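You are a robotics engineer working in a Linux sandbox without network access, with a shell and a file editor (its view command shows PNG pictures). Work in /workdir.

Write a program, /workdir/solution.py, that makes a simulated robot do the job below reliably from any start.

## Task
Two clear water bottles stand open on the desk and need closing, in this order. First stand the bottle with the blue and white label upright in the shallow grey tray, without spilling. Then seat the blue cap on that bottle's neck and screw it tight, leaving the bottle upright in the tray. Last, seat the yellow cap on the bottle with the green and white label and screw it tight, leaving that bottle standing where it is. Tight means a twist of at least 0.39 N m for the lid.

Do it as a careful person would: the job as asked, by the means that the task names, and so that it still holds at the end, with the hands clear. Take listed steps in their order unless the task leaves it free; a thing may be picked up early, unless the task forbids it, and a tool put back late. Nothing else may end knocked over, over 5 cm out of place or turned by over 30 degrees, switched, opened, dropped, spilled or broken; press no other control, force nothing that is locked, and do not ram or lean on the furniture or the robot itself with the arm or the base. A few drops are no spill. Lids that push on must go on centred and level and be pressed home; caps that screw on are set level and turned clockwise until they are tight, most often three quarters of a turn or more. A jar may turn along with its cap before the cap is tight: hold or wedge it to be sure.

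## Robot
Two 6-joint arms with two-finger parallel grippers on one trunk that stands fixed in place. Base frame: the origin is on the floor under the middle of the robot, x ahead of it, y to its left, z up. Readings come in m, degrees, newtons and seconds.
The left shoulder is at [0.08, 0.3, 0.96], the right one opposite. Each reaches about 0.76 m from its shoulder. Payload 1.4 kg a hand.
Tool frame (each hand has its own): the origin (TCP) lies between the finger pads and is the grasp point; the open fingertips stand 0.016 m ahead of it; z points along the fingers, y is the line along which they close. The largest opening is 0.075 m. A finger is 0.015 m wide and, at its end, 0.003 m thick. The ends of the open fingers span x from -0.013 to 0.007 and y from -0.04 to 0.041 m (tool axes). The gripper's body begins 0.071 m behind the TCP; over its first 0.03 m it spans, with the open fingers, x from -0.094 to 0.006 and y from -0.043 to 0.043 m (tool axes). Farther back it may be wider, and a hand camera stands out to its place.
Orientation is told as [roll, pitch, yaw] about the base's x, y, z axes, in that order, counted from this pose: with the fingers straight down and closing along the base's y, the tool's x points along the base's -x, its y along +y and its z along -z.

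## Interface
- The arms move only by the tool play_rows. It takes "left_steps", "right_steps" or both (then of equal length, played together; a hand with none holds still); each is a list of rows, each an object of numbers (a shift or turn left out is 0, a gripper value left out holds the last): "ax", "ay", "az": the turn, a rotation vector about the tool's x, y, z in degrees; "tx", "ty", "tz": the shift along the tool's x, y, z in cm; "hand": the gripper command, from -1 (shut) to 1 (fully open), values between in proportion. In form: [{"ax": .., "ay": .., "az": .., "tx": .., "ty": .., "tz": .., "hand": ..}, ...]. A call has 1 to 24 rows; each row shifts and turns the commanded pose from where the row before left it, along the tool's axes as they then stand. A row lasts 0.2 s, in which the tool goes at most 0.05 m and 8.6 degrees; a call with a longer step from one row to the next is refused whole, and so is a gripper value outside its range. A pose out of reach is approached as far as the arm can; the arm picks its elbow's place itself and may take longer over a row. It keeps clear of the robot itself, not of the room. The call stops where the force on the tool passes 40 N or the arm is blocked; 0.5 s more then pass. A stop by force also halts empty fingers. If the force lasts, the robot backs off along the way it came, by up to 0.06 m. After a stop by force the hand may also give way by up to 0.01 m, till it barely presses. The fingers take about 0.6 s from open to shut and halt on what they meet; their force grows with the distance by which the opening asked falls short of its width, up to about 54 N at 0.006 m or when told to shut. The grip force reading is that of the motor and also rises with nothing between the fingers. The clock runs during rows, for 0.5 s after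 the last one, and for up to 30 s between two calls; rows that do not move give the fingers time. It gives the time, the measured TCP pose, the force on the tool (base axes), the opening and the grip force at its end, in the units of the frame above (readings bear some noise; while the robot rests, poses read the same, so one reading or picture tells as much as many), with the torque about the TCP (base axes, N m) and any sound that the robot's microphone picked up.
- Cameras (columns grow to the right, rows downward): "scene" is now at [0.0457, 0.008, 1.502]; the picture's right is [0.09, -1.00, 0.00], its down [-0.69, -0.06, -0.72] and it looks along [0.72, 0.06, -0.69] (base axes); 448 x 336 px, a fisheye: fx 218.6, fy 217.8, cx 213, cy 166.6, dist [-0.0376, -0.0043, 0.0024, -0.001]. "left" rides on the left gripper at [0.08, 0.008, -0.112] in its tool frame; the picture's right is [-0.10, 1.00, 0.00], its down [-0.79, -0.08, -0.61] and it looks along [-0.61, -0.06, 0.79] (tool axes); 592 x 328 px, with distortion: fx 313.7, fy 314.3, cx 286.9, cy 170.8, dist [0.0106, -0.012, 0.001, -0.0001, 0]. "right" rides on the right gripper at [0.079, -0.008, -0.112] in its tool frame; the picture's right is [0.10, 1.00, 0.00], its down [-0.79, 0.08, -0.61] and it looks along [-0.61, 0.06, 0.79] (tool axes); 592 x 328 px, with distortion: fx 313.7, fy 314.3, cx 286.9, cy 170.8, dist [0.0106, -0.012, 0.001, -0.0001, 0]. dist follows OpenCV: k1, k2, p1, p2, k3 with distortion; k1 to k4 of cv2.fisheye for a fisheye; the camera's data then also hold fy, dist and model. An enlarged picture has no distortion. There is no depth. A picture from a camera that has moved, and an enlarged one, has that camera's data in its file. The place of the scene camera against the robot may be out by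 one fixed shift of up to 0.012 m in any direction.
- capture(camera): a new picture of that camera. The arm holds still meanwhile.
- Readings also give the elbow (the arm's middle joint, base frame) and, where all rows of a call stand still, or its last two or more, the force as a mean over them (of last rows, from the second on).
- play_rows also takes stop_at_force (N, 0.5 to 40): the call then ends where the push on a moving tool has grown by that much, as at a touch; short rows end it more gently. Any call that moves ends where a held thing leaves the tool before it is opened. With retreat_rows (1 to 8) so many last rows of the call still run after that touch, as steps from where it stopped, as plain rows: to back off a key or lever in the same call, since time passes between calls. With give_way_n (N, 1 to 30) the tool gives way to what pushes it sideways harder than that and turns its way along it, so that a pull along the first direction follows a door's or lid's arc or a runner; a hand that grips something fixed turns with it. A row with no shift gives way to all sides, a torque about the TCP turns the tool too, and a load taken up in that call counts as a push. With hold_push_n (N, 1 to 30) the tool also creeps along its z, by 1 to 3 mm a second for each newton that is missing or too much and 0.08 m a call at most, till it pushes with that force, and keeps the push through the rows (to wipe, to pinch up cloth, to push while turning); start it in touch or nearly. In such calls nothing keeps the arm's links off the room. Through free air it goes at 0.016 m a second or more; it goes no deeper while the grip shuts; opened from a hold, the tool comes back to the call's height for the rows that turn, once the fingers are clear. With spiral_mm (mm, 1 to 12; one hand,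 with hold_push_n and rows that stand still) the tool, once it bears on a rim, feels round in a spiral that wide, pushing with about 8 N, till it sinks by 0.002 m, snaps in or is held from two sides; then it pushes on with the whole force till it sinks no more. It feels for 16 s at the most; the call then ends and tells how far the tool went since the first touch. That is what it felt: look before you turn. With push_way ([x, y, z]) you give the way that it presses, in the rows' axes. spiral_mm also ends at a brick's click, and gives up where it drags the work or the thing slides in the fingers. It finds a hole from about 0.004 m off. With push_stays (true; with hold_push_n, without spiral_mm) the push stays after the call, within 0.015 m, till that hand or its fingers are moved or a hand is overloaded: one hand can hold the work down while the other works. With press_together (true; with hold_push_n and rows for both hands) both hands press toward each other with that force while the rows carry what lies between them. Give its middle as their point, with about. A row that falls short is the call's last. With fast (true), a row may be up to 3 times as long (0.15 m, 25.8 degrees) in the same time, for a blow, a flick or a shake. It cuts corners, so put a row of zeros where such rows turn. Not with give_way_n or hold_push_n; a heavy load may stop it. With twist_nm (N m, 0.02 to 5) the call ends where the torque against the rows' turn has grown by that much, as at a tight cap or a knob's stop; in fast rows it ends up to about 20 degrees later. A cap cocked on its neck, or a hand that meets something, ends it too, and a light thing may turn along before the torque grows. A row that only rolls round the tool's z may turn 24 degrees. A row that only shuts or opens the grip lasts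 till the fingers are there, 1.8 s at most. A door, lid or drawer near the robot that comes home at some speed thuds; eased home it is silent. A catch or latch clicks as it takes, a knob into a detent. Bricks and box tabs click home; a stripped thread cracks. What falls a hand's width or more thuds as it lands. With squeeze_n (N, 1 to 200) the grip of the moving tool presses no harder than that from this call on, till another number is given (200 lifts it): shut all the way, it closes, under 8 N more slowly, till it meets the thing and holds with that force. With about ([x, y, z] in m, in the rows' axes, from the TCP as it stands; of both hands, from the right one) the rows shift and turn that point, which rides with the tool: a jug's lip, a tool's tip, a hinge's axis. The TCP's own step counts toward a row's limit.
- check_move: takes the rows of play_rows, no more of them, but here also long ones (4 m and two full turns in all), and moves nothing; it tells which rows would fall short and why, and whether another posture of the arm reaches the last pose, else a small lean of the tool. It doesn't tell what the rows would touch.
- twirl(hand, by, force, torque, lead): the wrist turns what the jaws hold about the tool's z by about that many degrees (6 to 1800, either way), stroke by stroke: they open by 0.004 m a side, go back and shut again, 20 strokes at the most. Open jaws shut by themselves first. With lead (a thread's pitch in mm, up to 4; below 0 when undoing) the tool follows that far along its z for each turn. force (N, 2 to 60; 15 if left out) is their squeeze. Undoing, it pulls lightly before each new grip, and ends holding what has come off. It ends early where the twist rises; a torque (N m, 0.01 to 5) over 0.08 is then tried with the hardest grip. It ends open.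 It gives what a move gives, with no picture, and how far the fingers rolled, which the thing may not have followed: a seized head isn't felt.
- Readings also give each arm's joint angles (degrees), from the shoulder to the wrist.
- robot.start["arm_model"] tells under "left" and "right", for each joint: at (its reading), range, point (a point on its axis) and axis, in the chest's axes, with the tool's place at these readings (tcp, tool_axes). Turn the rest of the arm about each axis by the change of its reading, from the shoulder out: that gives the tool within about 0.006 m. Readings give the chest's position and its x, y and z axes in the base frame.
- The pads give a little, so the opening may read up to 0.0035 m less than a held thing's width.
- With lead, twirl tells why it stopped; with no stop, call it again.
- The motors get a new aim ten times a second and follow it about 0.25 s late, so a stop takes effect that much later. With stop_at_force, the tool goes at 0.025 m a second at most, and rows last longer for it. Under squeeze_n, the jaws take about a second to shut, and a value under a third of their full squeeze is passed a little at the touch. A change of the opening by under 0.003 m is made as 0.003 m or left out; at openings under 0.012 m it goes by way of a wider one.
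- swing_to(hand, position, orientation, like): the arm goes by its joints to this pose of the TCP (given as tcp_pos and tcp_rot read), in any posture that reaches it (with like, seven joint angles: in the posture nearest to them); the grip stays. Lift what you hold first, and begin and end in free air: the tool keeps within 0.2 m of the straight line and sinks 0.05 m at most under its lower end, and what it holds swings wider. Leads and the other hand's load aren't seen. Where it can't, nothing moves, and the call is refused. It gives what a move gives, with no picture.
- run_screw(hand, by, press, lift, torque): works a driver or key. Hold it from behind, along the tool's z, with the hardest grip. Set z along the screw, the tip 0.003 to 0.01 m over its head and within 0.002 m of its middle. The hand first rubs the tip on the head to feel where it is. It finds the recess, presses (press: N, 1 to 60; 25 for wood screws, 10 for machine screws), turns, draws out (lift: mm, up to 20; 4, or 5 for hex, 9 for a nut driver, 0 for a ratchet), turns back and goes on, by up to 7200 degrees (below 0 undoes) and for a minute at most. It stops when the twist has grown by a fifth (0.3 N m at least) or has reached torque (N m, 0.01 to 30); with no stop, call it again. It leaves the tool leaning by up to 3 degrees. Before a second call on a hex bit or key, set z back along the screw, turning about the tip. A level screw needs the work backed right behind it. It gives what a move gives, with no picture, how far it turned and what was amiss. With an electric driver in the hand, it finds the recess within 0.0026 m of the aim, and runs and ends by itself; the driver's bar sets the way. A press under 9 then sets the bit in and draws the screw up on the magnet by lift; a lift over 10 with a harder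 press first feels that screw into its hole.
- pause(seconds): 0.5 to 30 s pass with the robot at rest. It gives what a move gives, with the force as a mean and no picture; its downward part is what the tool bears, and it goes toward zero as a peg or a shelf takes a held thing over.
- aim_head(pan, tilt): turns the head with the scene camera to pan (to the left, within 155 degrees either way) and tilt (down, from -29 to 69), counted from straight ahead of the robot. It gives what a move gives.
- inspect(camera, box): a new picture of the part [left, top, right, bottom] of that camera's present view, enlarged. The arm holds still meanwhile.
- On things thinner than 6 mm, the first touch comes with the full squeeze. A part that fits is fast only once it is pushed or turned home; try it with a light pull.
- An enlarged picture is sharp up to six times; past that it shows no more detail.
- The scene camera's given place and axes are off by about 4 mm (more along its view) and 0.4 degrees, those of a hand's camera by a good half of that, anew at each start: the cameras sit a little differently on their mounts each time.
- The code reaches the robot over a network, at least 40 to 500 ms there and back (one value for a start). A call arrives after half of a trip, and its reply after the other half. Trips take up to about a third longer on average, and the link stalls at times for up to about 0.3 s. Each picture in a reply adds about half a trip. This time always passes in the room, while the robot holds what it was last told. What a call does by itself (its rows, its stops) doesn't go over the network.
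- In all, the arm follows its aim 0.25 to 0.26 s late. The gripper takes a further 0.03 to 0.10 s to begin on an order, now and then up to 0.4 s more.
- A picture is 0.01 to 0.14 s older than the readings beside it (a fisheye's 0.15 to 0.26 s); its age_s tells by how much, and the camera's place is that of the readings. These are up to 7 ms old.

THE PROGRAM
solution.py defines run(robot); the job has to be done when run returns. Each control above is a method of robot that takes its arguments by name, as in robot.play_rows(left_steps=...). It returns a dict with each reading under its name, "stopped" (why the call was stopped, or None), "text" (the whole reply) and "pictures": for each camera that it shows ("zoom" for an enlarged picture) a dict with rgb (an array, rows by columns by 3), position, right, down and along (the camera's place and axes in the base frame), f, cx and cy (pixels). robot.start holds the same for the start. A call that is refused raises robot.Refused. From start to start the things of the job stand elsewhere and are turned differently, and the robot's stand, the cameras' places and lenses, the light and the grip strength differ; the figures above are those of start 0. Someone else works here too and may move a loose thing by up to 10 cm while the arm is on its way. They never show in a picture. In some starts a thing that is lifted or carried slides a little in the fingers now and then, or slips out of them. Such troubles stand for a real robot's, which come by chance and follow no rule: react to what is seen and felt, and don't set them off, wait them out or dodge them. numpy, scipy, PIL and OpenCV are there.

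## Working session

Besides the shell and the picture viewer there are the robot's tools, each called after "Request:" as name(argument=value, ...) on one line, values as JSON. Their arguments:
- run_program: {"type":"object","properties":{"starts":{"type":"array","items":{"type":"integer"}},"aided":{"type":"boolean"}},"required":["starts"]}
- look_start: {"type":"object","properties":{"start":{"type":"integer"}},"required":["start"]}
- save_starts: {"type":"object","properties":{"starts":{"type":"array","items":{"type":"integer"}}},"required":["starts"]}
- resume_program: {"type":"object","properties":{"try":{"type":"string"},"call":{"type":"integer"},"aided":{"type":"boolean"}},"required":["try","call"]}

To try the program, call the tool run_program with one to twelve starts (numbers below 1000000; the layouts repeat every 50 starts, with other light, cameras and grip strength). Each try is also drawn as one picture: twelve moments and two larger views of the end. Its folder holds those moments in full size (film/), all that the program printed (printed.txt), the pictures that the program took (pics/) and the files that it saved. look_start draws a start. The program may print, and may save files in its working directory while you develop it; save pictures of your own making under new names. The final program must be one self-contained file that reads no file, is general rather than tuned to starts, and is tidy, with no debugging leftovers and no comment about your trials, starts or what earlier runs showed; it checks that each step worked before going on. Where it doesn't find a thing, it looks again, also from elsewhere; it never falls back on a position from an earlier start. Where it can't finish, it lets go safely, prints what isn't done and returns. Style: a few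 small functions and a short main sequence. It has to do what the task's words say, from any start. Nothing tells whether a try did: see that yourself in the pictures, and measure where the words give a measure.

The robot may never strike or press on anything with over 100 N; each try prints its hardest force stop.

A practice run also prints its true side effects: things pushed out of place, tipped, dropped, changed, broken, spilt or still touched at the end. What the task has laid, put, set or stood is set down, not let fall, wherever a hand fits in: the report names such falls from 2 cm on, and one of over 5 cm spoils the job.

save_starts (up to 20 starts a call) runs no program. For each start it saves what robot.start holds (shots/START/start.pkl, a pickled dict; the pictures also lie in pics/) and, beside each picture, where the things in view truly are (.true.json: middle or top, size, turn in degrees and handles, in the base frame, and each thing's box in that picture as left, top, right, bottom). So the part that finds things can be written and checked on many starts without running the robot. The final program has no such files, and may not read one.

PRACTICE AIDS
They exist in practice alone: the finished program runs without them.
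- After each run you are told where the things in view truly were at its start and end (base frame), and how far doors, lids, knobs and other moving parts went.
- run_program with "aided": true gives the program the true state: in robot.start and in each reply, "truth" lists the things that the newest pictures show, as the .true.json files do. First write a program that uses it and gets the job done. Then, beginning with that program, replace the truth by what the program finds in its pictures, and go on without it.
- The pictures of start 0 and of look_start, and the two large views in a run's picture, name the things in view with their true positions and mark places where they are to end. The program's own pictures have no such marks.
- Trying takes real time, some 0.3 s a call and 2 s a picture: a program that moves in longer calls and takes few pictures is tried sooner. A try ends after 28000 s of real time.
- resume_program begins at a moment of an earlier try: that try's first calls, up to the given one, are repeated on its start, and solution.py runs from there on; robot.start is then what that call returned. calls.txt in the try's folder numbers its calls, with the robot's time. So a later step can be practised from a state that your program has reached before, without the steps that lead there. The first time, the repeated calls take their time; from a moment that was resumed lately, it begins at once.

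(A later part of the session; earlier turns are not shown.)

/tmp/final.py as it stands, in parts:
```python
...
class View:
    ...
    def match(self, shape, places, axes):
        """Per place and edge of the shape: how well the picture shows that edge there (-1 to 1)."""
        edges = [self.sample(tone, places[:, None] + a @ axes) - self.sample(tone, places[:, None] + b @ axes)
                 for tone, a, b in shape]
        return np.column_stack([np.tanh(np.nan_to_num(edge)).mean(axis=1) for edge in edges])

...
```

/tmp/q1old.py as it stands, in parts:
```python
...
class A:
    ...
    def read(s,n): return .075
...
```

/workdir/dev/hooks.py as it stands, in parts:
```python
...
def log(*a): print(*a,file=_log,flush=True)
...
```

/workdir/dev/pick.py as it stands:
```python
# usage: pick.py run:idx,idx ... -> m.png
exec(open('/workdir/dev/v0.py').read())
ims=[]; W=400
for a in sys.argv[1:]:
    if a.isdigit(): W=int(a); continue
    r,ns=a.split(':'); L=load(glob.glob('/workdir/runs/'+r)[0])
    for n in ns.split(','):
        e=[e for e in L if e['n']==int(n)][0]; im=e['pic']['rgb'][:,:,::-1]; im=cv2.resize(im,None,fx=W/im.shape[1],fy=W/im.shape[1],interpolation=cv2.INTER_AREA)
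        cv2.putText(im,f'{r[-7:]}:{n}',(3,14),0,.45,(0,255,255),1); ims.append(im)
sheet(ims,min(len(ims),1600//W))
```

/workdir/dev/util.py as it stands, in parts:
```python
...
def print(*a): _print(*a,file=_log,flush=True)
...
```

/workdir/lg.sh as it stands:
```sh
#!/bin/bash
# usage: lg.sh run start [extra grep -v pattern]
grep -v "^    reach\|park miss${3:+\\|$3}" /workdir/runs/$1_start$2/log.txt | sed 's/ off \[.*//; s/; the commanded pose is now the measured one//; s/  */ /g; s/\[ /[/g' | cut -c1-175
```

Request:
run_program(starts=[304,354,404,300,350,336,331,316], aided=false)

```text
start 304: the program ran to its end; ended at 545 s after 367 calls; force stops 0; side effects: none; picture: runs/046_start304/film.png
truly, at the start (base frame, m): water bottle middle [0.633, 0.148, 0.866], turned 75.0 degrees; grey battery tray top [0.48, -0.11, 0.763], turned 0.0 degrees; water bottle middle [0.505, 0.327, 0.866], turned -41.0 degrees; grey battery tray middle [0.48, -0.11, 0.766], turned 0.0 degrees; lid middle [0.58, -0.19, 0.766], turned -90.0 degrees; lid middle [0.58, 0.28, 0.766], turned -90.0 degrees; soldering iron middle [0.761, -0.155, 0.799], turned -90.0 degrees; top desk drawer middle [0.585, -0.519, 0.618], slid to 0.0 (shut 0.0, open 0.36); empty white reel middle [0.635, -0.595, 0.772], turned -70.0 degrees; soldering iron rest middle [0.76, -0.14, 0.783], turned -90.0 degrees; green practice board middle [0.695, -0.035, 0.774], turned -90.0 degrees; steel board holder middle [0.695, -0.035, 0.767], turned -90.0 degrees
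truly, at the end (base frame, m): water bottle middle [0.481, -0.118, 0.87], turned 59.0 degrees; water bottle middle [0.506, 0.325, 0.866], turned -52.0 degrees; lid middle [0.506, 0.326, 0.97], turned -146.0 degrees; lid middle [0.481, -0.118, 0.974], turned -18.0 degrees; grey battery tray middle [0.481, -0.113, 0.766], turned -1.0 degrees
truly, parts that move: top desk drawer slides from 0 (shut) to 360 (open) mm: 0 at the start, 0 to 0 on the way, 0 at the end; test button slides from 0 (shut) to 2 (open) mm: -0 at the start, -0 to -0 on the way, -0 at the end; first bay contact spring slides from 0 (shut) to 2 (open) mm: -0 at the start, -0 to -0 on the way, -0 at the end; servo dial turns from 0 (shut) to 180 (open) degrees: 0 at the start, 0 to 0 on the way, 0 at the end; yellow bell button slides from 0 (shut) to 2 (open) mm: -0 at the start, -0 to -0 on the way, -0 at the end; second bay contact spring slides from 0 (shut) to 2 (open) mm: -0 at the start, -0 to -0 on the way, -0 at the end; yellow propeller turns from 0 (shut) to 360 (open) degrees: -0 at the start, -0 to -0 on the way, -0 at the end; tester contact spring slides from 0 (shut) to 2 (open) mm: -0 at the start, -0 to -0 on the way, -0 at the end
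all done

start 354: the program ran to its end; ended at 600 s after 364 calls; force stops 0; side effects: none; picture: runs/046_start354/film.png
truly, at the start (base frame, m): water bottle middle [0.633, 0.148, 0.866], turned 75.0 degrees; grey battery tray top [0.48, -0.11, 0.763], turned 0.0 degrees; water bottle middle [0.505, 0.327, 0.866], turned -41.0 degrees; grey battery tray middle [0.48, -0.11, 0.766], turned 0.0 degrees; lid middle [0.58, -0.19, 0.766], turned -90.0 degrees; lid middle [0.58, 0.28, 0.766], turned -90.0 degrees; soldering iron middle [0.761, -0.155, 0.799], turned -90.0 degrees; top desk drawer middle [0.585, -0.519, 0.618], slid to 0.0 (shut 0.0, open 0.36); empty white reel middle [0.635, -0.595, 0.772], turned -70.0 degrees; soldering iron rest middle [0.76, -0.14, 0.783], turned -90.0 degrees; green practice board middle [0.695, -0.035, 0.774], turned -90.0 degrees; steel board holder middle [0.695, -0.035, 0.767], turned -90.0 degrees
truly, at the end (base frame, m): water bottle middle [0.485, -0.116, 0.87], turned 58.0 degrees; grey battery tray top [0.482, -0.111, 0.763], turned 0.0 degrees; water bottle middle [0.502, 0.327, 0.866], turned -42.0 degrees; lid middle [0.502, 0.327, 0.97], turned -142.0 degrees; lid middle [0.485, -0.116, 0.974], turned -12.0 degrees; grey battery tray middle [0.482, -0.111, 0.766], turned 0.0 degrees
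truly, parts that move: top desk drawer slides from 0 (shut) to 360 (open) mm: 0 at the start, 0 to 0 on the way, 0 at the end; test button slides from 0 (shut) to 2 (open) mm: -0 at the start, -0 to -0 on the way, -0 at the end; first bay contact spring slides from 0 (shut) to 2 (open) mm: -0 at the start, -0 to -0 on the way, -0 at the end; second bay contact spring slides from 0 (shut) to 2 (open) mm: -0 at the start, -0 to -0 on the way, -0 at the end; servo dial turns from 0 (shut) to 180 (open) degrees: 0 at the start, 0 to 0 on the way, 0 at the end; servo arm turns from 0 (shut) to 180 (open) degrees: 0 at the start, 0 to 0 on the way, 0 at the end; yellow propeller turns from 0 (shut) to 360 (open) degrees: -0 at the start, -0 to -0 on the way, -0 at the end; yellow bell button slides from 0 (shut) to 2 (open) mm: -0 at the start, -0 to -0 on the way, -0 at the end
all done

start 404: the program ran to its end; ended at 574 s after 372 calls; force stops 0; side effects: none; picture: runs/046_start404/film.png
truly, at the start (base frame, m): water bottle middle [0.633, 0.148, 0.866], turned 75.0 degrees; grey battery tray top [0.48, -0.11, 0.763], turned 0.0 degrees; water bottle middle [0.505, 0.327, 0.866], turned -41.0 degrees; grey battery tray middle [0.48, -0.11, 0.766], turned 0.0 degrees; lid middle [0.58, -0.19, 0.766], turned -90.0 degrees; lid middle [0.58, 0.28, 0.766], turned -90.0 degrees; soldering iron middle [0.761, -0.155, 0.799], turned -90.0 degrees; top desk drawer middle [0.585, -0.519, 0.618], slid to 0.0 (shut 0.0, open 0.36); empty white reel middle [0.635, -0.595, 0.772], turned -70.0 degrees; soldering iron rest middle [0.76, -0.14, 0.783], turned -90.0 degrees; green practice board middle [0.695, -0.035, 0.774], turned -90.0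 degrees; steel board holder middle [0.695, -0.035, 0.767], turned -90.0 degrees
truly, at the end (base frame, m): water bottle middle [0.485, -0.116, 0.87], turned 60.0 degrees; grey battery tray top [0.481, -0.111, 0.763], turned 0.0 degrees; water bottle middle [0.504, 0.327, 0.866], turned -52.0 degrees; lid middle [0.504, 0.327, 0.97], turned -147.0 degrees; lid middle [0.485, -0.116, 0.974], turned -18.0 degrees; grey battery tray middle [0.481, -0.111, 0.766], turned 0.0 degrees
truly, parts that move: top desk drawer slides from 0 (shut) to 360 (open) mm: 0 at the start, 0 to 0 on the way, 0 at the end; test button slides from 0 (shut) to 2 (open) mm: -0 at the start, -0 to -0 on the way, -0 at the end; first bay contact spring slides from 0 (shut) to 2 (open) mm: -0 at the start, -0 to -0 on the way, -0 at the end; second bay contact spring slides from 0 (shut) to 2 (open) mm: -0 at the start, -0 to -0 on the way, -0 at the end; servo dial turns from 0 (shut) to 180 (open) degrees: 0 at the start, 0 to 0 on the way, 0 at the end; servo arm turns from 0 (shut) to 180 (open) degrees: 0 at the start, 0 to 0 on the way, 0 at the end; yellow bell button slides from 0 (shut) to 2 (open) mm: -0 at the start, -0 to -0 on the way, -0 at the end; yellow propeller turns from 0 (shut) to 360 (open) degrees: -0 at the start, -0 to -0 on the way, -0 at the end
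all done

start 300: the program ran to its end; ended at 528 s after 313 calls; force stops 0; side effects: none; picture: runs/046_start300/film.png
truly, at the start (base frame, m): water bottle middle [0.607, 0.088, 0.866], turned -7.0 degrees; grey battery tray top [0.53, -0.16, 0.763], turned 0.0 degrees; water bottle middle [0.53, 0.276, 0.866], turned -46.0 degrees; grey battery tray middle [0.53, -0.16, 0.766], turned 0.0 degrees; lid middle [0.63, -0.24, 0.766], turned -90.0 degrees; lid middle [0.63, 0.23, 0.766], turned -90.0 degrees; green practice board middle [0.745, -0.085, 0.774], turned -90.0 degrees; steel board holder middle [0.745, -0.085, 0.767], turned -90.0 degrees; soldering iron middle [0.811, -0.205, 0.799], turned -90.0 degrees; soldering iron rest middle [0.81, -0.19, 0.783], turned -90.0 degrees; top desk drawer middle [0.635, -0.569, 0.618], slid to 0.0 (shut 0.0, open 0.36)
truly, at the end (base frame, m): water bottle middle [0.538, -0.172, 0.87], turned -30.0 degrees; grey battery tray top [0.533, -0.169, 0.763], turned -1.0 degrees; water bottle middle [0.526, 0.276, 0.866], turned -48.0 degrees; lid middle [0.526, 0.276, 0.97], turned -21.0 degrees; lid middle [0.538, -0.172, 0.974], turned -26.0 degrees; grey battery tray middle [0.533, -0.169, 0.766], turned -1.0 degrees
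truly, parts that move: top desk drawer slides from 0 (shut) to 360 (open) mm: 0 at the start, 0 to 0 on the way, 0 at the end; test button slides from 0 (shut) to 2 (open) mm: -0 at the start, -0 to -0 on the way, -0 at the end; tester contact spring slides from 0 (shut) to 2 (open) mm: -0 at the start, -0 to -0 on the way, -0 at the end; yellow bell button slides from 0 (shut) to 2 (open) mm: -0 at the start, -0 to -0 on the way, -0 at the end; yellow propeller turns from 0 (shut) to 360 (open) degrees: -0 at the start, -0 to -0 on the way, -0 at the end; servo dial turns from 0 (shut) to 180 (open) degrees: 0 at the start, 0 to 0 on the way, 0 at the end; second bay contact spring slides from 0 (shut) to 2 (open) mm: -0 at the start, -0 to -0 on the way, -0 at the end; first bay contact spring slides from 0 (shut) to 2 (open) mm: -0 at the start, -0 to -0 on the way, -0 at the end
all done

start 350: the program ran to its end; ended at 489 s after 321 calls; force stops 0; side effects: none; picture: runs/046_start350/film.png
truly, at the start (base frame, m): water bottle middle [0.607, 0.088, 0.866], turned -7.0 degrees; grey battery tray top [0.53, -0.16, 0.763], turned 0.0 degrees; water bottle middle [0.53, 0.276, 0.866], turned -46.0 degrees; grey battery tray middle [0.53, -0.16, 0.766], turned 0.0 degrees; lid middle [0.63, -0.24, 0.766], turned -90.0 degrees; lid middle [0.63, 0.23, 0.766], turned -90.0 degrees; green practice board middle [0.745, -0.085, 0.774], turned -90.0 degrees; steel board holder middle [0.745, -0.085, 0.767], turned -90.0 degrees; soldering iron middle [0.811, -0.205, 0.799], turned -90.0 degrees; soldering iron rest middle [0.81, -0.19, 0.783], turned -90.0 degrees; top desk drawer middle [0.635, -0.569, 0.618], slid to 0.0 (shut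 0.0, open 0.36)
truly, at the end (base frame, m): water bottle middle [0.535, -0.17, 0.87], turned -28.0 degrees; grey battery tray top [0.534, -0.167, 0.763], turned -1.0 degrees; water bottle middle [0.525, 0.276, 0.866], turned -48.0 degrees; lid middle [0.525, 0.276, 0.97], turned -21.0 degrees; lid middle [0.535, -0.17, 0.974], turned -26.0 degrees; grey battery tray middle [0.534, -0.167, 0.766], turned -1.0 degrees
truly, parts that move: top desk drawer slides from 0 (shut) to 360 (open) mm: 0 at the start, 0 to 0 on the way, 0 at the end; test button slides from 0 (shut) to 2 (open) mm: -0 at the start, -0 to -0 on the way, -0 at the end; tester contact spring slides from 0 (shut) to 2 (open) mm: -0 at the start, -0 to -0 on the way, -0 at the end; yellow bell button slides from 0 (shut) to 2 (open) mm: -0 at the start, -0 to -0 on the way, -0 at the end; yellow propeller turns from 0 (shut) to 360 (open) degrees: -0 at the start, -0 to -0 on the way, -0 at the end; servo dial turns from 0 (shut) to 180 (open) degrees: 0 at the start, 0 to 0 on the way, 0 at the end; motor switch slides from 0 (shut) to 12 (open) mm: 0 at the start, 0 to 0 on the way, 0 at the end; board power switch slides from 0 (shut) to 12 (open) mm: 0 at the start, 0 to 0 on the way, 0 at the end
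all done

start 336: the program ran to its end; ended at 568 s after 309 calls; force stops 0; side effects: none; picture: runs/046_start336/film.png
truly, at the start (base frame, m): water bottle middle [0.52, -0.148, 0.866], turned 179.0 degrees; grey battery tray top [0.38, -0.16, 0.763], turned 0.0 degrees; water bottle middle [0.343, 0.133, 0.866], turned 105.0 degrees; lid middle [0.48, -0.24, 0.766], turned -90.0 degrees; lid middle [0.48, 0.23, 0.766], turned -90.0 degrees; grey battery tray middle [0.38, -0.16, 0.766], turned 0.0 degrees; servo dial middle [0.652, 0.32, 0.79], turned to 0.0 degrees (shut 0.0, open 180.0); motor switch middle [0.643, 0.369, 0.782], slid to 0.0 (shut 0.0, open 0.012); yellow bell button middle [0.652, 0.273, 0.779], slid to -0.0 (shut 0.0, open 0.002); soldering iron middle [0.661, -0.205, 0.799], turned -90.0 degrees; soldering iron rest middle [0.66, -0.19, 0.783], turned -90.0 degrees; transistor bag middle [0.607, 0.5, 0.765]; green practice board middle [0.595, -0.085, 0.774], turned -90.0 degrees; steel board holder middle [0.595, -0.085, 0.767], turned -90.0 degrees; experiment board middle [0.7, 0.31, 0.78], turned -87.0 degrees; test button middle [0.626, 0.088, 0.78], slid to -0.0 (shut 0.0, open 0.002)
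truly, at the end (base frame, m): water bottle middle [0.381, -0.166, 0.87], turned -179.0 degrees; water bottle middle [0.337, 0.138, 0.866], turned 115.0 degrees; lid middle [0.381, -0.166, 0.974], turned -63.0 degrees; lid middle [0.337, 0.138, 0.97], turned 11.0 degrees; grey battery tray middle [0.383, -0.161, 0.766], turned 0.0 degrees; motor switch middle [0.643, 0.369, 0.782], slid to 0.0 (shut 0.0, open 0.012); servo dial middle [0.652, 0.32, 0.79], turned to 0.0 degrees (shut 0.0, open 180.0); transistor bag middle [0.607, 0.5, 0.765]; soldering iron middle [0.661, -0.205, 0.799], turned -90.0 degrees; yellow bell button middle [0.652, 0.273, 0.779], slid to -0.0 (shut 0.0, open 0.002)
truly, parts that move: servo dial turns from 0 (shut) to 180 (open) degrees: 0 at the start, 0 to 0 on the way, 0 at the end; motor switch slides from 0 (shut) to 12 (open) mm: 0 at the start, 0 to 0 on the way, 0 at the end; yellow bell button slides from 0 (shut) to 2 (open) mm: -0 at the start, -0 to -0 on the way, -0 at the end; test button slides from 0 (shut) to 2 (open) mm: -0 at the start, -0 to -0 on the way, -0 at the end; kitchen scale tare button slides from 0 (shut) to 2 (open) mm: -0 at the start, -0 to -0 on the way, -0 at the end; top desk drawer slides from 0 (shut) to 360 (open) mm: 0 at the start, 0 to 0 on the way, 0 at the end; board power switch slides from 0 (shut) to 12 (open) mm: 0 at the start, 0 to 0 on the way, 0 at the end; second bay contact spring slides from 0 (shut) to 2 (open) mm: -0 at the start, -0 to -0 on the way, -0 at the end
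all done

start 331: the program ran to its end; ended at 725 s after 391 calls; force stops 0; side effects: none; picture: runs/046_start331/film.png
truly, at the start (base frame, m): water bottle middle [0.597, -0.036, 0.866], turned 70.0 degrees; grey battery tray top [0.43, -0.21, 0.763], turned 0.0 degrees; water bottle middle [0.452, 0.128, 0.866], turned 167.0 degrees; grey battery tray middle [0.43, -0.21, 0.766], turned 0.0 degrees; lid middle [0.53, -0.29, 0.766], turned -90.0 degrees; green practice board middle [0.645, -0.135, 0.774], turned -90.0 degrees; servo dial middle [0.702, 0.27, 0.79], turned to 0.0 degrees (shut 0.0, open 180.0); steel board holder middle [0.645, -0.135, 0.767], turned -90.0 degrees; soldering iron middle [0.711, -0.255, 0.799], turned -90.0 degrees; yellow bell button middle [0.702, 0.223, 0.779], slid to -0.0 (shut 0.0, open 0.002); soldering iron rest middle [0.71, -0.24, 0.783], turned -90.0 degrees; experiment board middle [0.75, 0.26, 0.78], turned -87.0 degrees; yellow battery tester middle [0.695, 0.055, 0.774], turned -94.0 degrees; blue nine volt battery middle [0.797, 0.361, 0.801], turned -87.0 degrees; enter key middle [0.697, 0.58, 0.782], slid to -0.0 (shut 0.0, open 0.002); top desk drawer middle [0.535, -0.619, 0.618], slid to 0.0 (shut 0.0, open 0.36)
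truly, at the end (base frame, m): water bottle middle [0.434, -0.225, 0.87], turned 52.0 degrees; grey battery tray top [0.431, -0.223, 0.763], turned -2.0 degrees; water bottle middle [0.443, 0.132, 0.866], turned -179.0 degrees; lid middle [0.434, -0.225, 0.974], turned -68.0 degrees; lid middle [0.443, 0.132, 0.97], turned 141.0 degrees; grey battery tray middle [0.431, -0.223, 0.766], turned -2.0 degrees
truly, parts that move: servo dial turns from 0 (shut) to 180 (open) degrees: 0 at the start, 0 to 0 on the way, 0 at the end; yellow bell button slides from 0 (shut) to 2 (open) mm: -0 at the start, -0 to -0 on the way, -0 at the end; enter key slides from 0 (shut) to 2 (open) mm: -0 at the start, -0 to -0 on the way, -0 at the end; top desk drawer slides from 0 (shut) to 360 (open) mm: 0 at the start, 0 to 0 on the way, 0 at the end; second bay contact spring slides from 0 (shut) to 2 (open) mm: -0 at the start, -0 to -0 on the way, -0 at the end; first bay contact spring slides from 0 (shut) to 2 (open) mm: -0 at the start, -0 to -0 on the way, -0 at the end; test button slides from 0 (shut) to 2 (open) mm: -0 at the start, -0 to -0 on the way, -0 at the end; yellow propeller turns from 0 (shut) to 360 (open) degrees: -0 at the start, -0 to -0 on the way, -0 at the end
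all done

start 316: the program ran to its end; ended at 766 s after 468 calls; force stops 0; side effects: none; picture: runs/046_start316/film.png
truly, at the start (base frame, m): water bottle middle [0.469, 0.127, 0.866], turned 67.0 degrees; grey battery tray top [0.38, -0.16, 0.763], turned 0.0 degrees; water bottle middle [0.401, 0.251, 0.866], turned 144.0 degrees; lid middle [0.48, 0.23, 0.766], turned -90.0 degrees; lid middle [0.48, -0.24, 0.766], turned -90.0 degrees; servo dial middle [0.652, 0.32, 0.79], turned to 0.0 degrees (shut 0.0, open 180.0); grey battery tray middle [0.38, -0.16, 0.766], turned 0.0 degrees; motor switch middle [0.643, 0.369, 0.782], slid to 0.0 (shut 0.0, open 0.012); yellow bell button middle [0.652, 0.273, 0.779], slid to -0.0 (shut 0.0, open 0.002); tester contact spring middle [0.621, 0.132, 0.785], slid to -0.0 (shut 0.0, open 0.002); experiment board middle [0.7, 0.31, 0.78], turned -87.0 degrees; transistor bag middle [0.607, 0.5, 0.765]; test button middle [0.626, 0.088, 0.78], slid to -0.0 (shut 0.0, open 0.002); servo arm middle [0.755, 0.285, 0.798], turned to 0.0 degrees (shut 0.0, open 180.0); yellow battery tester middle [0.645, 0.105, 0.774], turned -94.0 degrees; yellow propeller middle [0.75, 0.22, 0.806], turned to -0.0 degrees (shut 0.0, open 360.0)
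truly, at the end (base frame, m): water bottle middle [0.401, -0.173, 0.87], turned 54.0 degrees; grey battery tray top [0.386, -0.168, 0.763], turned 0.0 degrees; water bottle middle [0.401, 0.251, 0.866], turned 144.0 degrees; lid middle [0.48, 0.23, 0.766], turned -90.0 degrees; grey battery tray middle [0.386, -0.168, 0.766], turned 0.0 degrees; motor switch middle [0.643, 0.369, 0.782], slid to 0.0 (shut 0.0, open 0.012); servo dial middle [0.652, 0.32, 0.79], turned to 0.0 degrees (shut 0.0, open 180.0); transistor bag middle [0.607, 0.5, 0.765]
truly, parts that move: servo dial turns from 0 (shut) to 180 (open) degrees: 0 at the start, 0 to 0 on the way, 0 at the end; motor switch slides from 0 (shut) to 12 (open) mm: 0 at the start, 0 to 0 on the way, 0 at the end; yellow bell button slides from 0 (shut) to 2 (open) mm: -0 at the start, -0 to -0 on the way, -0 at the end; tester contact spring slides from 0 (shut) to 2 (open) mm: -0 at the start, -0 to -0 on the way, -0 at the end; test button slides from 0 (shut) to 2 (open) mm: -0 at the start, -0 to -0 on the way, -0 at the end; servo arm turns from 0 (shut) to 180 (open) degrees: 0 at the start, 0 to 0 on the way, 0 at the end; yellow propeller turns from 0 (shut) to 360 (open) degrees: -0 at the start, -0 to -0 on the way, -0 at the end; kitchen scale tare button slides from 0 (shut) to 2 (open) mm: -0 at the start, -0 to -0 on the way, -0 at the end
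trouble: the blue cap is not in the right hand
trouble: the blue cap is not in the right hand
trouble: the blue cap is not in the right hand
trouble: the blue cap is not in the right hand
trouble: the blue cap is not in the right hand
trouble: the blue cap is not where it was
trouble: the blue cap is not in the right hand
trouble: the blue cap is not in the right hand
not done: close the blue bottle; leave the blue bottle upright in the tray; close the green bottle; leave both bottles standing
```

```bash
cd /workdir; ./lg.sh 046 316 "stops so far" | cut -c1-170 | head -150
```

```text
mount [0.6 -0.6 1.4] [0.32]
mount [1.6 -0.5 -2.2] [0.5]
 route left 19 [484.1 484.1 510.8]
 route right 8 [493.3 471.3 471.3]
 find blue [470.8 127.4 849.5] [0.1 -0.1] [0.31 0.41 0.34 0.67 0.46]
 find cap blue [482.7 -241.5 766.2] [0.69 0.87 0.7 ]
 find green [402.9 251.9 849.5] [-0.1 -0.2] [0.33 0.37 0.26 0.58 0.33]
 find cap yellow [484.1 231.5 766.2] [0.55 0.67 0.56]
 find tray 0 [383.3 -160.8 760. ] [1. -0.002 0. ] [0.95 0.93 0.85 0.94]
 placed [87.5 288.3 0. ]
carry plan 0.0466 right 45 45 (75, 0.1) [0. 0. 0.]
 route right 25 [441.3 59.8 59.8]
 see label [21] [-2.7 -7.4 -9.2] [5.1 -0.9] [0.67 0.71 0.67 0.71 0.3 0.37] tool [-4.1 5.1 93.6]
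 see label [23] [1. 0.7 0.5] [0.3 0.7] [0.71 0.74 0.71 0.74 0.37 0.38] tool [-4.7 -0.7 56.5]
 width 0.0627 miss [-0.9 -1. -0.8]
 slide -0.5 0.62 miss [0.8 -0.9 0.7] 0.0627
 slide -1.0 0.61 miss [1. 2.2 2.5] 0.0627
 slide -1.0 0.63 miss [3. 0.4 1.1] 0.0627
 slide -1.0 0.63 miss [2.9 0.5 1.2] 0.0627
 slide -1.0 0.64 miss [2.5 0.1 0.7] 0.0627
 slide -0.5 0.66 miss [3.6 -0.1 -1. ] 0.0627
 slide -1.0 0.65 miss [3.8 0.1 0.6] 0.0627
 slide -1.0 0.63 miss [3.7 -0. 0.3] 0.0627
 slide -0.5 0.62 miss [4. -0.5 0.1] 0.0627
 over: tray [0.6 -0.2 0. ] [0.46 0.86 0.85 0.25] bottle [-3.7 -4. 1.4] [-0.3 0.6] [0.14 0.21 0.57 0.62 0.34]
 over: tray [0.1 -0.1 0. ] [0.45 0.88 0.85 0.38] bottle [-3.4 -5.4 1.8] [-0.7 0.1] [0.15 0.21 0.47 0.65 0.34]
 route right 24 [49.3 49.3 170.9]
 find blue [387.8 -161.7 849.5] [0.3 -0.3] [0.26 0.36 0.32 0.65 0.35]
 find cap blue [483.3 -241.7 766.2] [0.2 0.78 0.5 ]
 find green [402.6 251.6 849.5] [0.1 -0.1] [0.34 0.36 0.27 0.58 0.3 ]
 find cap yellow [484.1 231.6 766.2] [0.54 0.67 0.57]
 find tray 0 [383.6 -160.7 760. ] [1. -0. 0.] [0.38 0.92 0.85 0.61]
 placed [4.2 -0.9 0. ]
 find blue [387.9 -161.6 849.5] [0.2 -0.3] [0.25 0.37 0.3 0.65 0.36]
 find cap blue [483.2 -241.7 766.2] [0.21 0.79 0.49]
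 find green [402.8 251.9 849.5] [-0. -0.2] [0.33 0.36 0.28 0.58 0.33]
 find cap yellow [484.1 231.6 766.2] [0.55 0.67 0.58]
close plan 0.0438 0 0 (90, 0.13)
pick plan right 0.0293 90 35
 route right 32 [179.8 71.6 71.6]
 see cap [79] [-7.3 3.9 1.1] [4.8 -2.8] [0.54 0.74 0.43] tool [-2.2 5.4 72.4]
 see cap [83] [-1.3 -0.3 1.3] [1.9 -0.6] [0.58 0.76 0.46] tool [0.2 0.9 36.2]
 touch [0.1 -0.3 1.1] [-0.1 0.3 -8.1]
 see cap at hand [92] [0.1 -0. -0.1] [1.1 -1.4] [0.51 0.67 0.34] tool [1.6 0. 13.8]
 route right 37 [82.4 48.8 48.8]
 route left 41 [112.9 59.8 59.8]
 see label [100] [7.1 5.5 -15.2] [2. -1.1] [0.72 0.72 0.72 0.72 0.28 0.24] tool [-2.2 12.1 104. ]
 see label [102] [-0.9 0.5 -0.4] [1.9 -0.5] [0.72 0.74 0.72 0.74 0.36 0.22] tool [12.3 -0.5 57.2]
 width 0.0624 miss [0.1 0.7 -0.7]
 route right 3 [47.6 47.6 47.6]
 see ring [107] [-4.3 -15.2 -8.1] [3.8 5.2] [0.72 0.71 0.74] tool [16.6 -56.6 69.1]
 see ring [112] [1.9 3.5 2.2] [1.8 0.7] [0.73 0.76 0.8 ] tool [17.3 0.9 45. ]
 see cap at hand [113] [-0.8 0.7 0.1] [-1.8 0. ] [0.8 0.58 0.44] tool [1.6 1. 13.8]
 landed 979.3 [-4.9 -2.6 -8.1]
 gap [123] left/down [-0.6 14.8] cap [0.1 0. 0.2] [0. 0.] [0.74 0.64 0.37] [0.76 0.72 0.4 ] z 974.0 miss [-5.1 -6. -10.6]
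 pulled 15.7
 gap [127] left/down [3.4 30.5] cap [0.1 -0.5 0.2] [0. 0.] [0.87 0.65 0.44] [0.59 0.48 0.35] z 989.7 miss [1. 0.7 0.3]
 landed 980.1 [-3.6 -1.5 -6.7]
 gap [136] left/down [-6.1 28.1] cap [-0. -0. -0.1] [0. 0.] [0.78 0.63 0.36] [0.65 0.58 0.42] z 980.0 miss [-9.7 -5.5 -14.2]
 landed 979.2 [-5.9 -2.4 -8.9]
 gap [148] left/down [-0.5 14.9] cap [-0.1 0. -0.1] [0. 0.] [0.75 0.63 0.39] [0.76 0.75 0.4 ] z 974.0 miss [-11.1 -4.6 -11.5]
 pulled 18.3
 gap [152] left/down [-0.2 6.5] cap [-0. -0.3 -0.1] [0. 0.] [0.85 0.65 0.46] [0.2 -0. 0.52] z 992.4 miss [-2.1 0.2 -2.3]
 see cap at hand [156] [-3.4 2.1 1.5] [-0.2 0.7] [0.22 0.3 0.32] tool [-0.9 3.1 6.6]
 stroke 49 False 0.0321
 [160] play_rows heard: thud
 see cap at hand [162] [1.1 -5.9 -9.1] [0.6 4. ] [0.79 0. 0.39] tool [8.7 -4.8 14.4]
 route right 16 [25.3 25.3 171.6]
 route left 39 [60.1 60.1 122.8]
TROUBLE the blue cap is not in the right hand
 find blue [391.3 -163.2 849.5] [0.2 -0.2] [0.26 0.36 0.34 0.64 0.36]
 find green [402.8 251.9 849.5] [-0. -0.2] [0.33 0.35 0.26 0.58 0.34]
 find cap yellow [484.1 231.6 766.2] [0.54 0.67 0.57]
close plan 0.0391 -10 0 (85, 0.12)
 route left 41 [112.9 59.8 59.8]
 see label [185] [7.2 5.8 -15. ] [1.7 -0.6] [0.72 0.73 0.72 0.73 0.3 0.21] tool [-2.4 9.7 102.8]
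 see label [187] [-0.3 0.1 0.4] [2. -0.7] [0.69 0.75 0.69 0.75 0.41 0.2 ] tool [10.1 0.4 57. ]
 width 0.0621 miss [0.7 0.5 -0.1]
 route right 18 [179.6 56.9 56.9]
 see cap [193] [-6.8 -4.1 -19.9] [8.9 4.8] [0.73 0. 0.42] tool [17.4 0.7 83.8]
 see cap [195] [-4.1 -3.5 -0.2] [1.8 1.5] [0.77 0.01 0.59] tool [4.7 0.4 35.1]
 see cap at hand [203] [-0.7 -1.7 -1.8] [1.6 1.8] [0.77 0. 0.54] tool [2.5 -1.3 10.9]
 route right 19 [35.8 35.8 182.8]
 route left 39 [59.6 59.6 122.9]
TROUBLE the blue cap is not in the right hand
 find blue [393.1 -164.8 849.5] [0.3 -0.3] [0.27 0.36 0.33 0.66 0.37]
 find green [402.9 251.8 849.5] [-0.1 -0.2] [0.34 0.37 0.25 0.57 0.31]
 find cap yellow [484.1 231.6 766.2] [0.54 0.67 0.59]
close plan 0.0402 0 -10 (85, 0.12)
 route left 41 [112.9 59.8 59.8]
 see label [225] [6.3 6.4 -15.4] [2.9 -1.1] [0.68 0.72 0.68 0.72 0.38 0.19] tool [-2.2 12.4 99.1]
 see label [228] [0.6 -0.9 0.6] [1.3 -0.5] [0.7 0.74 0.7 0.74 0.48 0.21] tool [9.2 0.3 58.4]
 width 0.0636 miss [1.5 1.1 0.1]
 route right 17 [178.6 56.9 56.9]
 see cap [237] [-7.1 -6.7 -16.8] [8.9 3.6] [0.72 0. 0.43] tool [13.9 -3.3 80.1]
 see cap [240] [-1.9 -1.9 -1.2] [2.1 3.6] [0.75 -0. 0.57] tool [3.2 0.1 36. ]
 see cap at hand [248] [-1.2 -2. -2.2] [1.4 2.1] [0.74 0.01 0.53] tool [1.9 -2.2 11.1]
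 route right 17 [34.9 34.9 179.9]
 route left 39 [59.5 59.5 122.9]
TROUBLE the blue cap is not in the right hand
 find blue [395.5 -168.6 849.5] [0.2 -0.3] [0.25 0.36 0.32 0.61 0.36]
 find green [402.9 251.8 849.5] [-0.1 -0.2] [0.34 0.38 0.26 0.57 0.32]
 find cap yellow [484.1 231.6 766.2] [0.54 0.67 0.57]
close plan 0.0295 30 -15 (80, 0.11)
 route left 40 [113. 59.8 59.8]
 see label [273] [6.5 6.5 -15.5] [3.2 -1.5] [0.67 0.7 0.67 0.7 0.42 0.19] tool [-1.9 11.5 98.7]
 see label [276] [-2.1 -2.8 0.9] [1.3 -0.3] [0.65 0.75 0.65 0.75 0.56 0.21] tool [9.2 -2.3 59. ]
 width 0.0633 miss [0.3 0.1 0.8]
 route right 23 [176.4 56.9 56.9]
 see cap [283] [-7.9 -8.9 -8.3] [1.7 -1.2] [0.59 0.04 0.45] tool [14.8 3.2 73.8]
 see cap [288] [1.6 1.8 -1.2] [2.7 -2.8] [0.67 0.06 0.38] tool [-0.6 -2. 39. ]
 see cap at hand [293] [1. 2.7 -1. ] [0.3 -1.8] [0.65 0.03 0.24] tool [-1.9 0.1 12.6]
 route right 23 [33.9 33.9 171.3]
 route left 38 [59.9 59.9 122.1]
TROUBLE the blue cap is not in the right hand
 find blue [396.7 -170.6 849.5] [0.3 -0.3] [0.25 0.38 0.32 0.64 0.33]
 find green [402.9 251.9 849.5] [-0.1 -0.2] [0.33 0.36 0.26 0.58 0.33]
 find cap yellow [484.1 231.5 766.2] [0.55 0.67 0.59]
close plan 0.0312 -10 -15 (80, 0.11)
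 route left 40 [112.9 59.8 59.8]
 see label [315] [6.8 6.4 -15.3] [3.2 -1.1] [0.66 0.7 0.66 0.7 0.44 0.19] tool [-2.2 12.6 99.2]
 see label [318] [-1.5 -2.5 1.1] [1.2 -0.5] [0.64 0.74 0.64 0.74 0.54 0.21] tool [10.1 -1.6 58.7]
 width 0.0633 miss [0. 0.8 0.6]
 route right 18 [175.1 56.9 56.9]
 see cap [325] [-6.9 -3.4 -18.6] [8.5 6.3] [0.71 0. 0.42] tool [16.8 0.8 82.3]
 see cap [329] [-3.3 -4.1 -1.1] [3. -2.1] [0.8 0.01 0.57] tool [6.7 -1.7 35.3]
 see cap at hand [337] [-0.3 -1.5 -1.8] [0.7 0.8] [0.78 -0. 0.48] tool [0.2 -0.7 10.8]
 route right 18 [35.2 35.2 178.8]
 route left 39 [59.9 59.9 122.3]
TROUBLE the blue cap is not in the right hand
 find blue [398.8 -172.4 849.5] [0.2 -0.3] [0.26 0.38 0.33 0.65 0.37]
 find green [402.8 251.8 849.5] [0. -0.2] [0.34 0.36 0.26 0.59 0.32]
 find cap yellow [484.1 231.6 766.2] [0.54 0.66 0.58]
close plan 0.0391 10 -5 (85, 0.12)
 route left 41 [112.9 59.8 59.8]
 see label [359] [6.6 6.6 -15.7] [2.8 -0.9] [0.67 0.71 0.67 0.71 0.35 0.19] tool [-1.8 11.6 101.4]
 see label [362] [0.1 -0.7 0.4] [1.1 -0.8] [0.71 0.76 0.71 0.76 0.43 0.2 ] tool [11.1 -0.4 58. ]
 width 0.0633 miss [0.9 1.1 -0.4]
 route right 18 [174.5 56.8 56.8]
 see cap [371] [-7.8 -3.2 -16.6] [8.8 8.5] [0.64 0. 0.48] tool [13.1 -0.5 80.8]
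 see cap [374] [2.7 6.6 -12.5] [4. 4.] [0.28 0.38 0.37] tool [2.5 1.8 51.7]
 route right 18 [23.8 23.8 184. ]
 route left 39 [59.6 59.6 122.7]
TROUBLE the blue cap is not where it was
 find blue [399.6 -172.6 849.5] [0.3 -0.3] [0.26 0.38 0.31 0.65 0.37]
 find green [402.8 251.8 849.5] [-0. -0.2] [0.35 0.36 0.26 0.58 0.34]
 find cap yellow [484.1 231.6 766.2] [0.54 0.67 0.58]
close plan 0.0231 -20 -5 (75, 0.1)
 route left 41 [112.9 59.8 59.8]
 see label [392] [6.9 6.2 -15.3] [2.5 -0.8] [0.68 0.72 0.68 0.72 0.33 0.2 ] tool [-4. 13.1 101.4]
```

View /workdir/runs/046_start316/film.png

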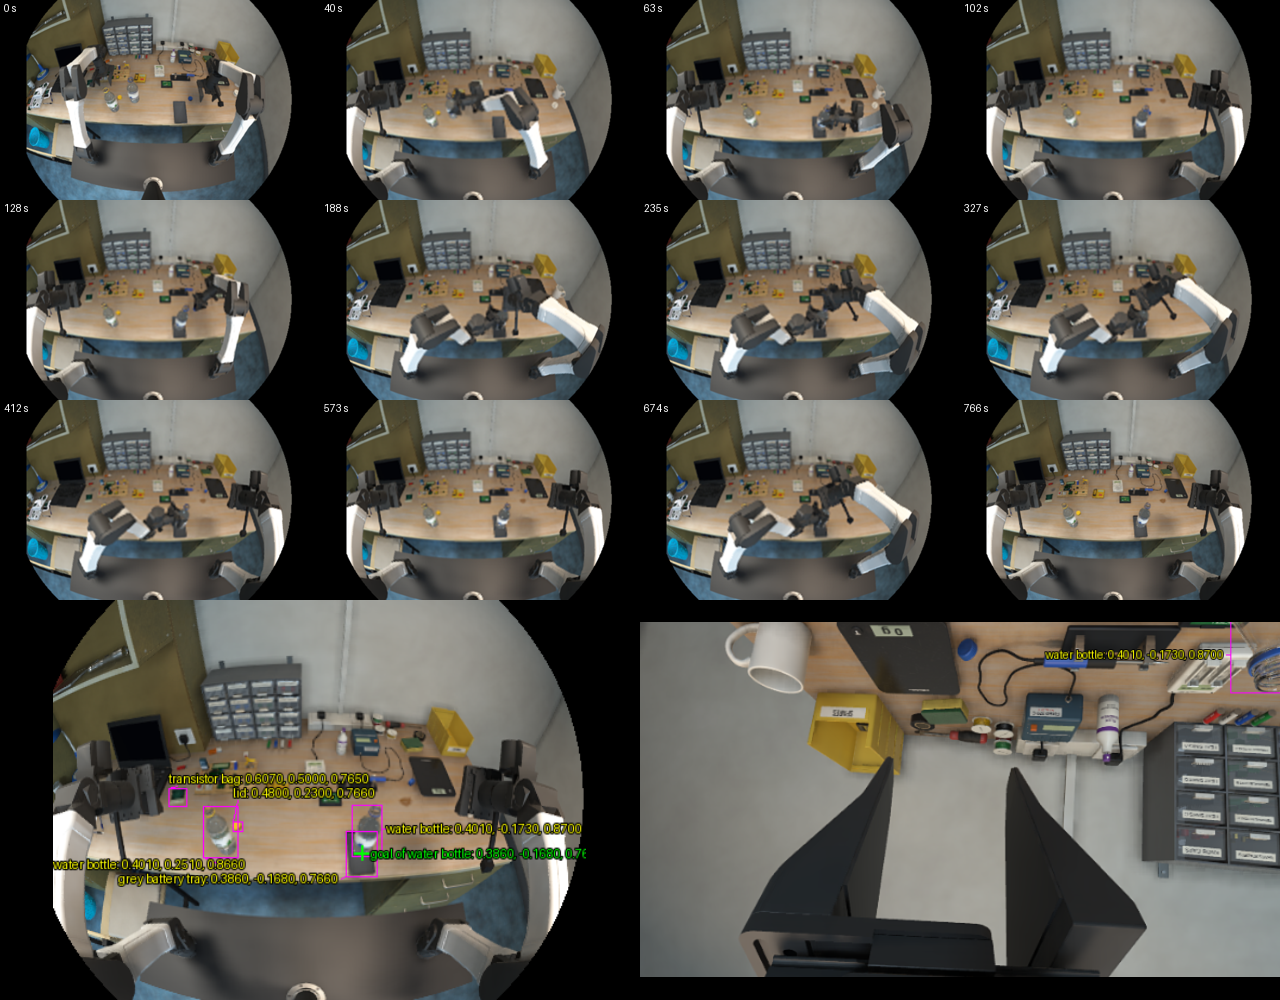

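```bash
cd /workdir; python3 dev/pick.py 046_start316:123,127,136,148,152,156,162,195 400
```

```text
(no output)
```

View /workdir/m.png

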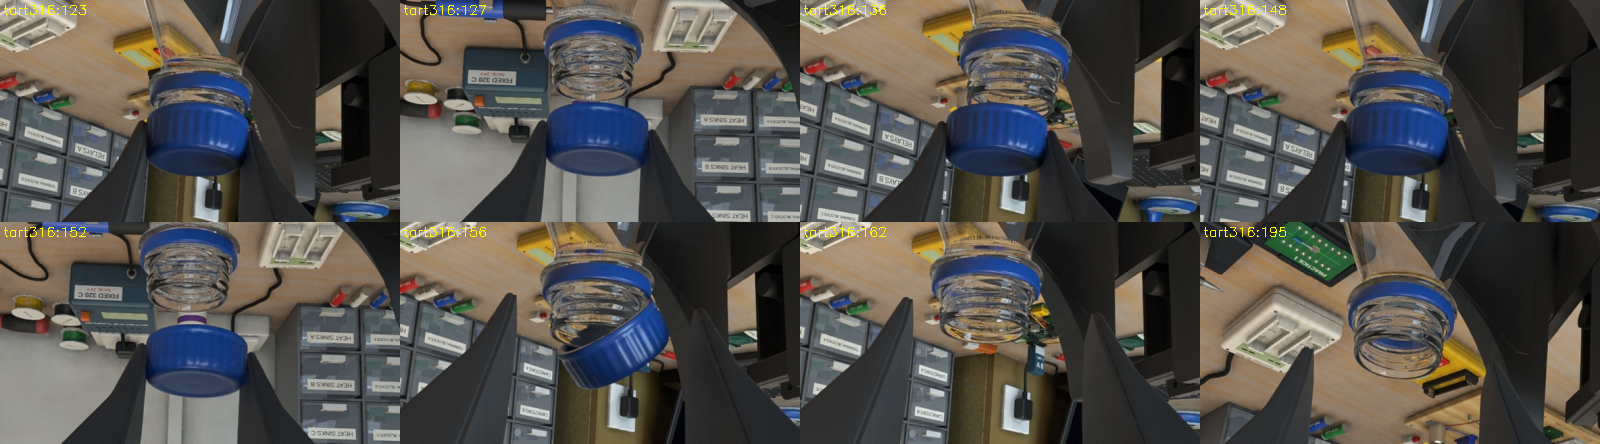

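```bash
cd /workdir; cat > dev/q15.py <<'E'
import glob,re,numpy as np,collections
num=lambda x:np.array([float(v) for v in x.split()])
P=[];G=[];S=[]
for f in sorted(glob.glob('/workdir/runs/04*_start*/log.txt')+glob.glob('/workdir/runs/03[5-9]*_start*/log.txt')):
    L=[l for l in open(f).read().split('\n') if not l.startswith('    reach') and 'stops so far' not in l]
    for i,l in enumerate(L):
        if l.strip().startswith('gap ['):
            b=[num(x) for x in re.findall(r'\[([^\]]*)\]',l)]
            kind='pull' if 'pulled' in L[i-1] else 'land' if any('landed' in x for x in L[i-2:i]) else 'final'
            G.append((f[14:-8],kind,b[0][0],*b[1],*b[4],*b[5],float(L[i-1].split()[1]) if kind=='pull' else 0))
        m=re.match(r'\s*see (cap at hand|cap|ring) ',l)
        if m:
            b=[num(x) for x in re.findall(r'\[([^\]]*)\]',l)]
            S.append((f[14:-8],m[1],b[0][0],*b[1],*b[2],*b[3]))
for kind in('land','pull','final'):
    g=[x for x in G if x[1]==kind]; a=np.array([x[3:] for x in g])
    print(kind,len(g),'cap min',np.percentile(a[:,2:5],[0,1,5,50],axis=0).round(2).tolist(),'ring',np.percentile(a[:,5:8],[0,1,5,50],axis=0).round(2).tolist())
    for x in g:
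        if min(x[8:10])<.2 or (kind=='pull' and (x[4]>15.5 or x[-1]>7)): print('   ',x)
    if kind=='pull': print(np.histogram(a[:,-1],np.arange(-6,22,2)))
for kind in('cap','cap at hand','ring'):
    g=[x for x in S if x[1]==kind and '316' not in x[0]]; a=np.array([x[3:] for x in g])
    print(kind,len(g),np.percentile(a[:,5:8],[0,.3,1,5,50],axis=0).round(2).tolist())
    for x in g:
        if x[9]<.15 and kind!='ring': print('   ',x)
E
python3 dev/q15.py | cut -c1-220
```

```text
land 263 cap min [[0.66, 0.19, 0.14], [0.7, 0.41, 0.19], [0.72, 0.47, 0.23], [0.78, 0.59, 0.4]] ring [[0.42, 0.42, -0.32], [0.49, 0.46, 0.14], [0.65, 0.64, 0.28], [0.73, 0.73, 0.54]]
pull 225 cap min [[0.49, 0.07, 0.13], [0.54, 0.15, 0.16], [0.65, 0.28, 0.21], [0.8, 0.45, 0.39]] ring [[0.2, 0.0, 0.28], [0.64, 0.55, 0.33], [0.68, 0.6, 0.4], [0.74, 0.71, 0.58]]
    ('035_start6', 'pull', np.float64(259.0), np.float64(-0.8), np.float64(23.9), np.float64(0.49), np.float64(0.15), np.float64(0.26), np.float64(0.7), np.float64(0.56), np.float64(0.57), 15.9)
    ('035_start6', 'pull', np.float64(279.0), np.float64(-0.4), np.float64(10.5), np.float64(0.54), np.float64(0.07), np.float64(0.26), np.float64(0.74), np.float64(0.64), np.float64(0.38), 7.3)
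    ('036_start10', 'pull', np.float64(129.0), np.float64(-0.0), np.float64(13.7), np.float64(0.81), np.float64(0.51), np.float64(0.43), np.float64(0.71), np.float64(0.74), np.float64(0.37), 7.5)
    ('036_start10', 'pull', np.float64(253.0), np.float64(0.3), np.float64(13.0), np.float64(0.75), np.float64(0.45), np.float64(0.32), np.float64(0.76), np.float64(0.69), np.float64(0.47), 7.2)
    ('036_start24', 'pull', np.float64(340.0), np.float64(-0.9), np.float64(12.5), np.float64(0.71), np.float64(0.44), np.float64(0.27), np.float64(0.75), np.float64(0.63), np.float64(0.52), 7.6)
    ('041_start106', 'pull', np.float64(233.0), np.float64(-1.1), np.float64(27.2), np.float64(0.75), np.float64(0.19), np.float64(0.21), np.float64(0.71), np.float64(0.59), np.float64(0.59), 17.0)
    ('041_start106', 'pull', np.float64(255.0), np.float64(-0.2), np.float64(26.7), np.float64(0.72), np.float64(0.17), np.float64(0.22), np.float64(0.69), np.float64(0.57), np.float64(0.58), 15.8)
    ('041_start106', 'pull', np.float64(279.0), np.float64(-0.0), np.float64(28.1), np.float64(0.75), np.float64(0.15), np.float64(0.27), np.float64(0.68), np.float64(0.56), np.float64(0.56), 18.0)
    ('046_start316', 'pull', np.float64(127.0), np.float64(3.4), np.float64(30.5), np.float64(0.87), np.float64(0.65), np.float64(0.44), np.float64(0.59), np.float64(0.48), np.float64(0.35), 15.7)
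    ('046_start316', 'pull', np.float64(152.0), np.float64(-0.2), np.float64(6.5), np.float64(0.85), np.float64(0.65), np.float64(0.46), np.float64(0.2), np.float64(-0.0), np.float64(0.52), 18.3)
(array([ 0,  6, 43, 93, 55, 16,  6,  0,  0,  0,  3,  1,  2]), array([-6, -4, -2,  0,  2,  4,  6,  8, 10, 12, 14, 16, 18, 20]))
final 220 cap min [[0.44, 0.13, 0.19], [0.62, 0.23, 0.19], [0.67, 0.38, 0.22], [0.74, 0.56, 0.33]] ring [[0.0, -0.01, 0.28], [0.09, 0.21, 0.33], [0.64, 0.62, 0.41], [0.73, 0.7, 0.55]]
    ('037_start126', 'final', np.float64(170.0), np.float64(-0.6), np.float64(6.5), np.float64(0.75), np.float64(0.22), np.float64(0.34), np.float64(0.01), np.float64(0.16), np.float64(0.55), 0)
    ('039_start70', 'final', np.float64(169.0), np.float64(-0.3), np.float64(6.5), np.float64(0.79), np.float64(0.36), np.float64(0.26), np.float64(0.04), np.float64(-0.01), np.float64(0.4), 0)
    ('044_start204', 'final', np.float64(177.0), np.float64(-0.1), np.float64(6.5), np.float64(0.77), np.float64(0.21), np.float64(0.41), np.float64(0.0), np.float64(0.11), np.float64(0.51), 0)
cap 1409 [[0.0, 0.04, 0.0], [0.38, 0.36, 0.1], [0.43, 0.42, 0.17], [0.49, 0.52, 0.29], [0.74, 0.67, 0.54]]
    ('040_start58', 'cap', np.float64(163.0), np.float64(6.4), np.float64(15.7), np.float64(43.0), np.float64(8.4), np.float64(4.1), np.float64(0.0), np.float64(0.04), np.float64(0.03))
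    ('040_start76', 'cap', np.float64(212.0), np.float64(19.9), np.float64(30.7), np.float64(34.1), np.float64(8.1), np.float64(-4.1), np.float64(0.0), np.float64(0.05), np.float64(0.0))
cap at hand 877 [[0.31, 0.39, 0.1], [0.41, 0.42, 0.11], [0.44, 0.45, 0.15], [0.55, 0.52, 0.26], [0.77, 0.65, 0.6]]
ring 467 [[0.07, 0.25, 0.26], [0.42, 0.43, 0.37], [0.52, 0.47, 0.45], [0.56, 0.5, 0.51], [0.7, 0.71, 0.74]]
```

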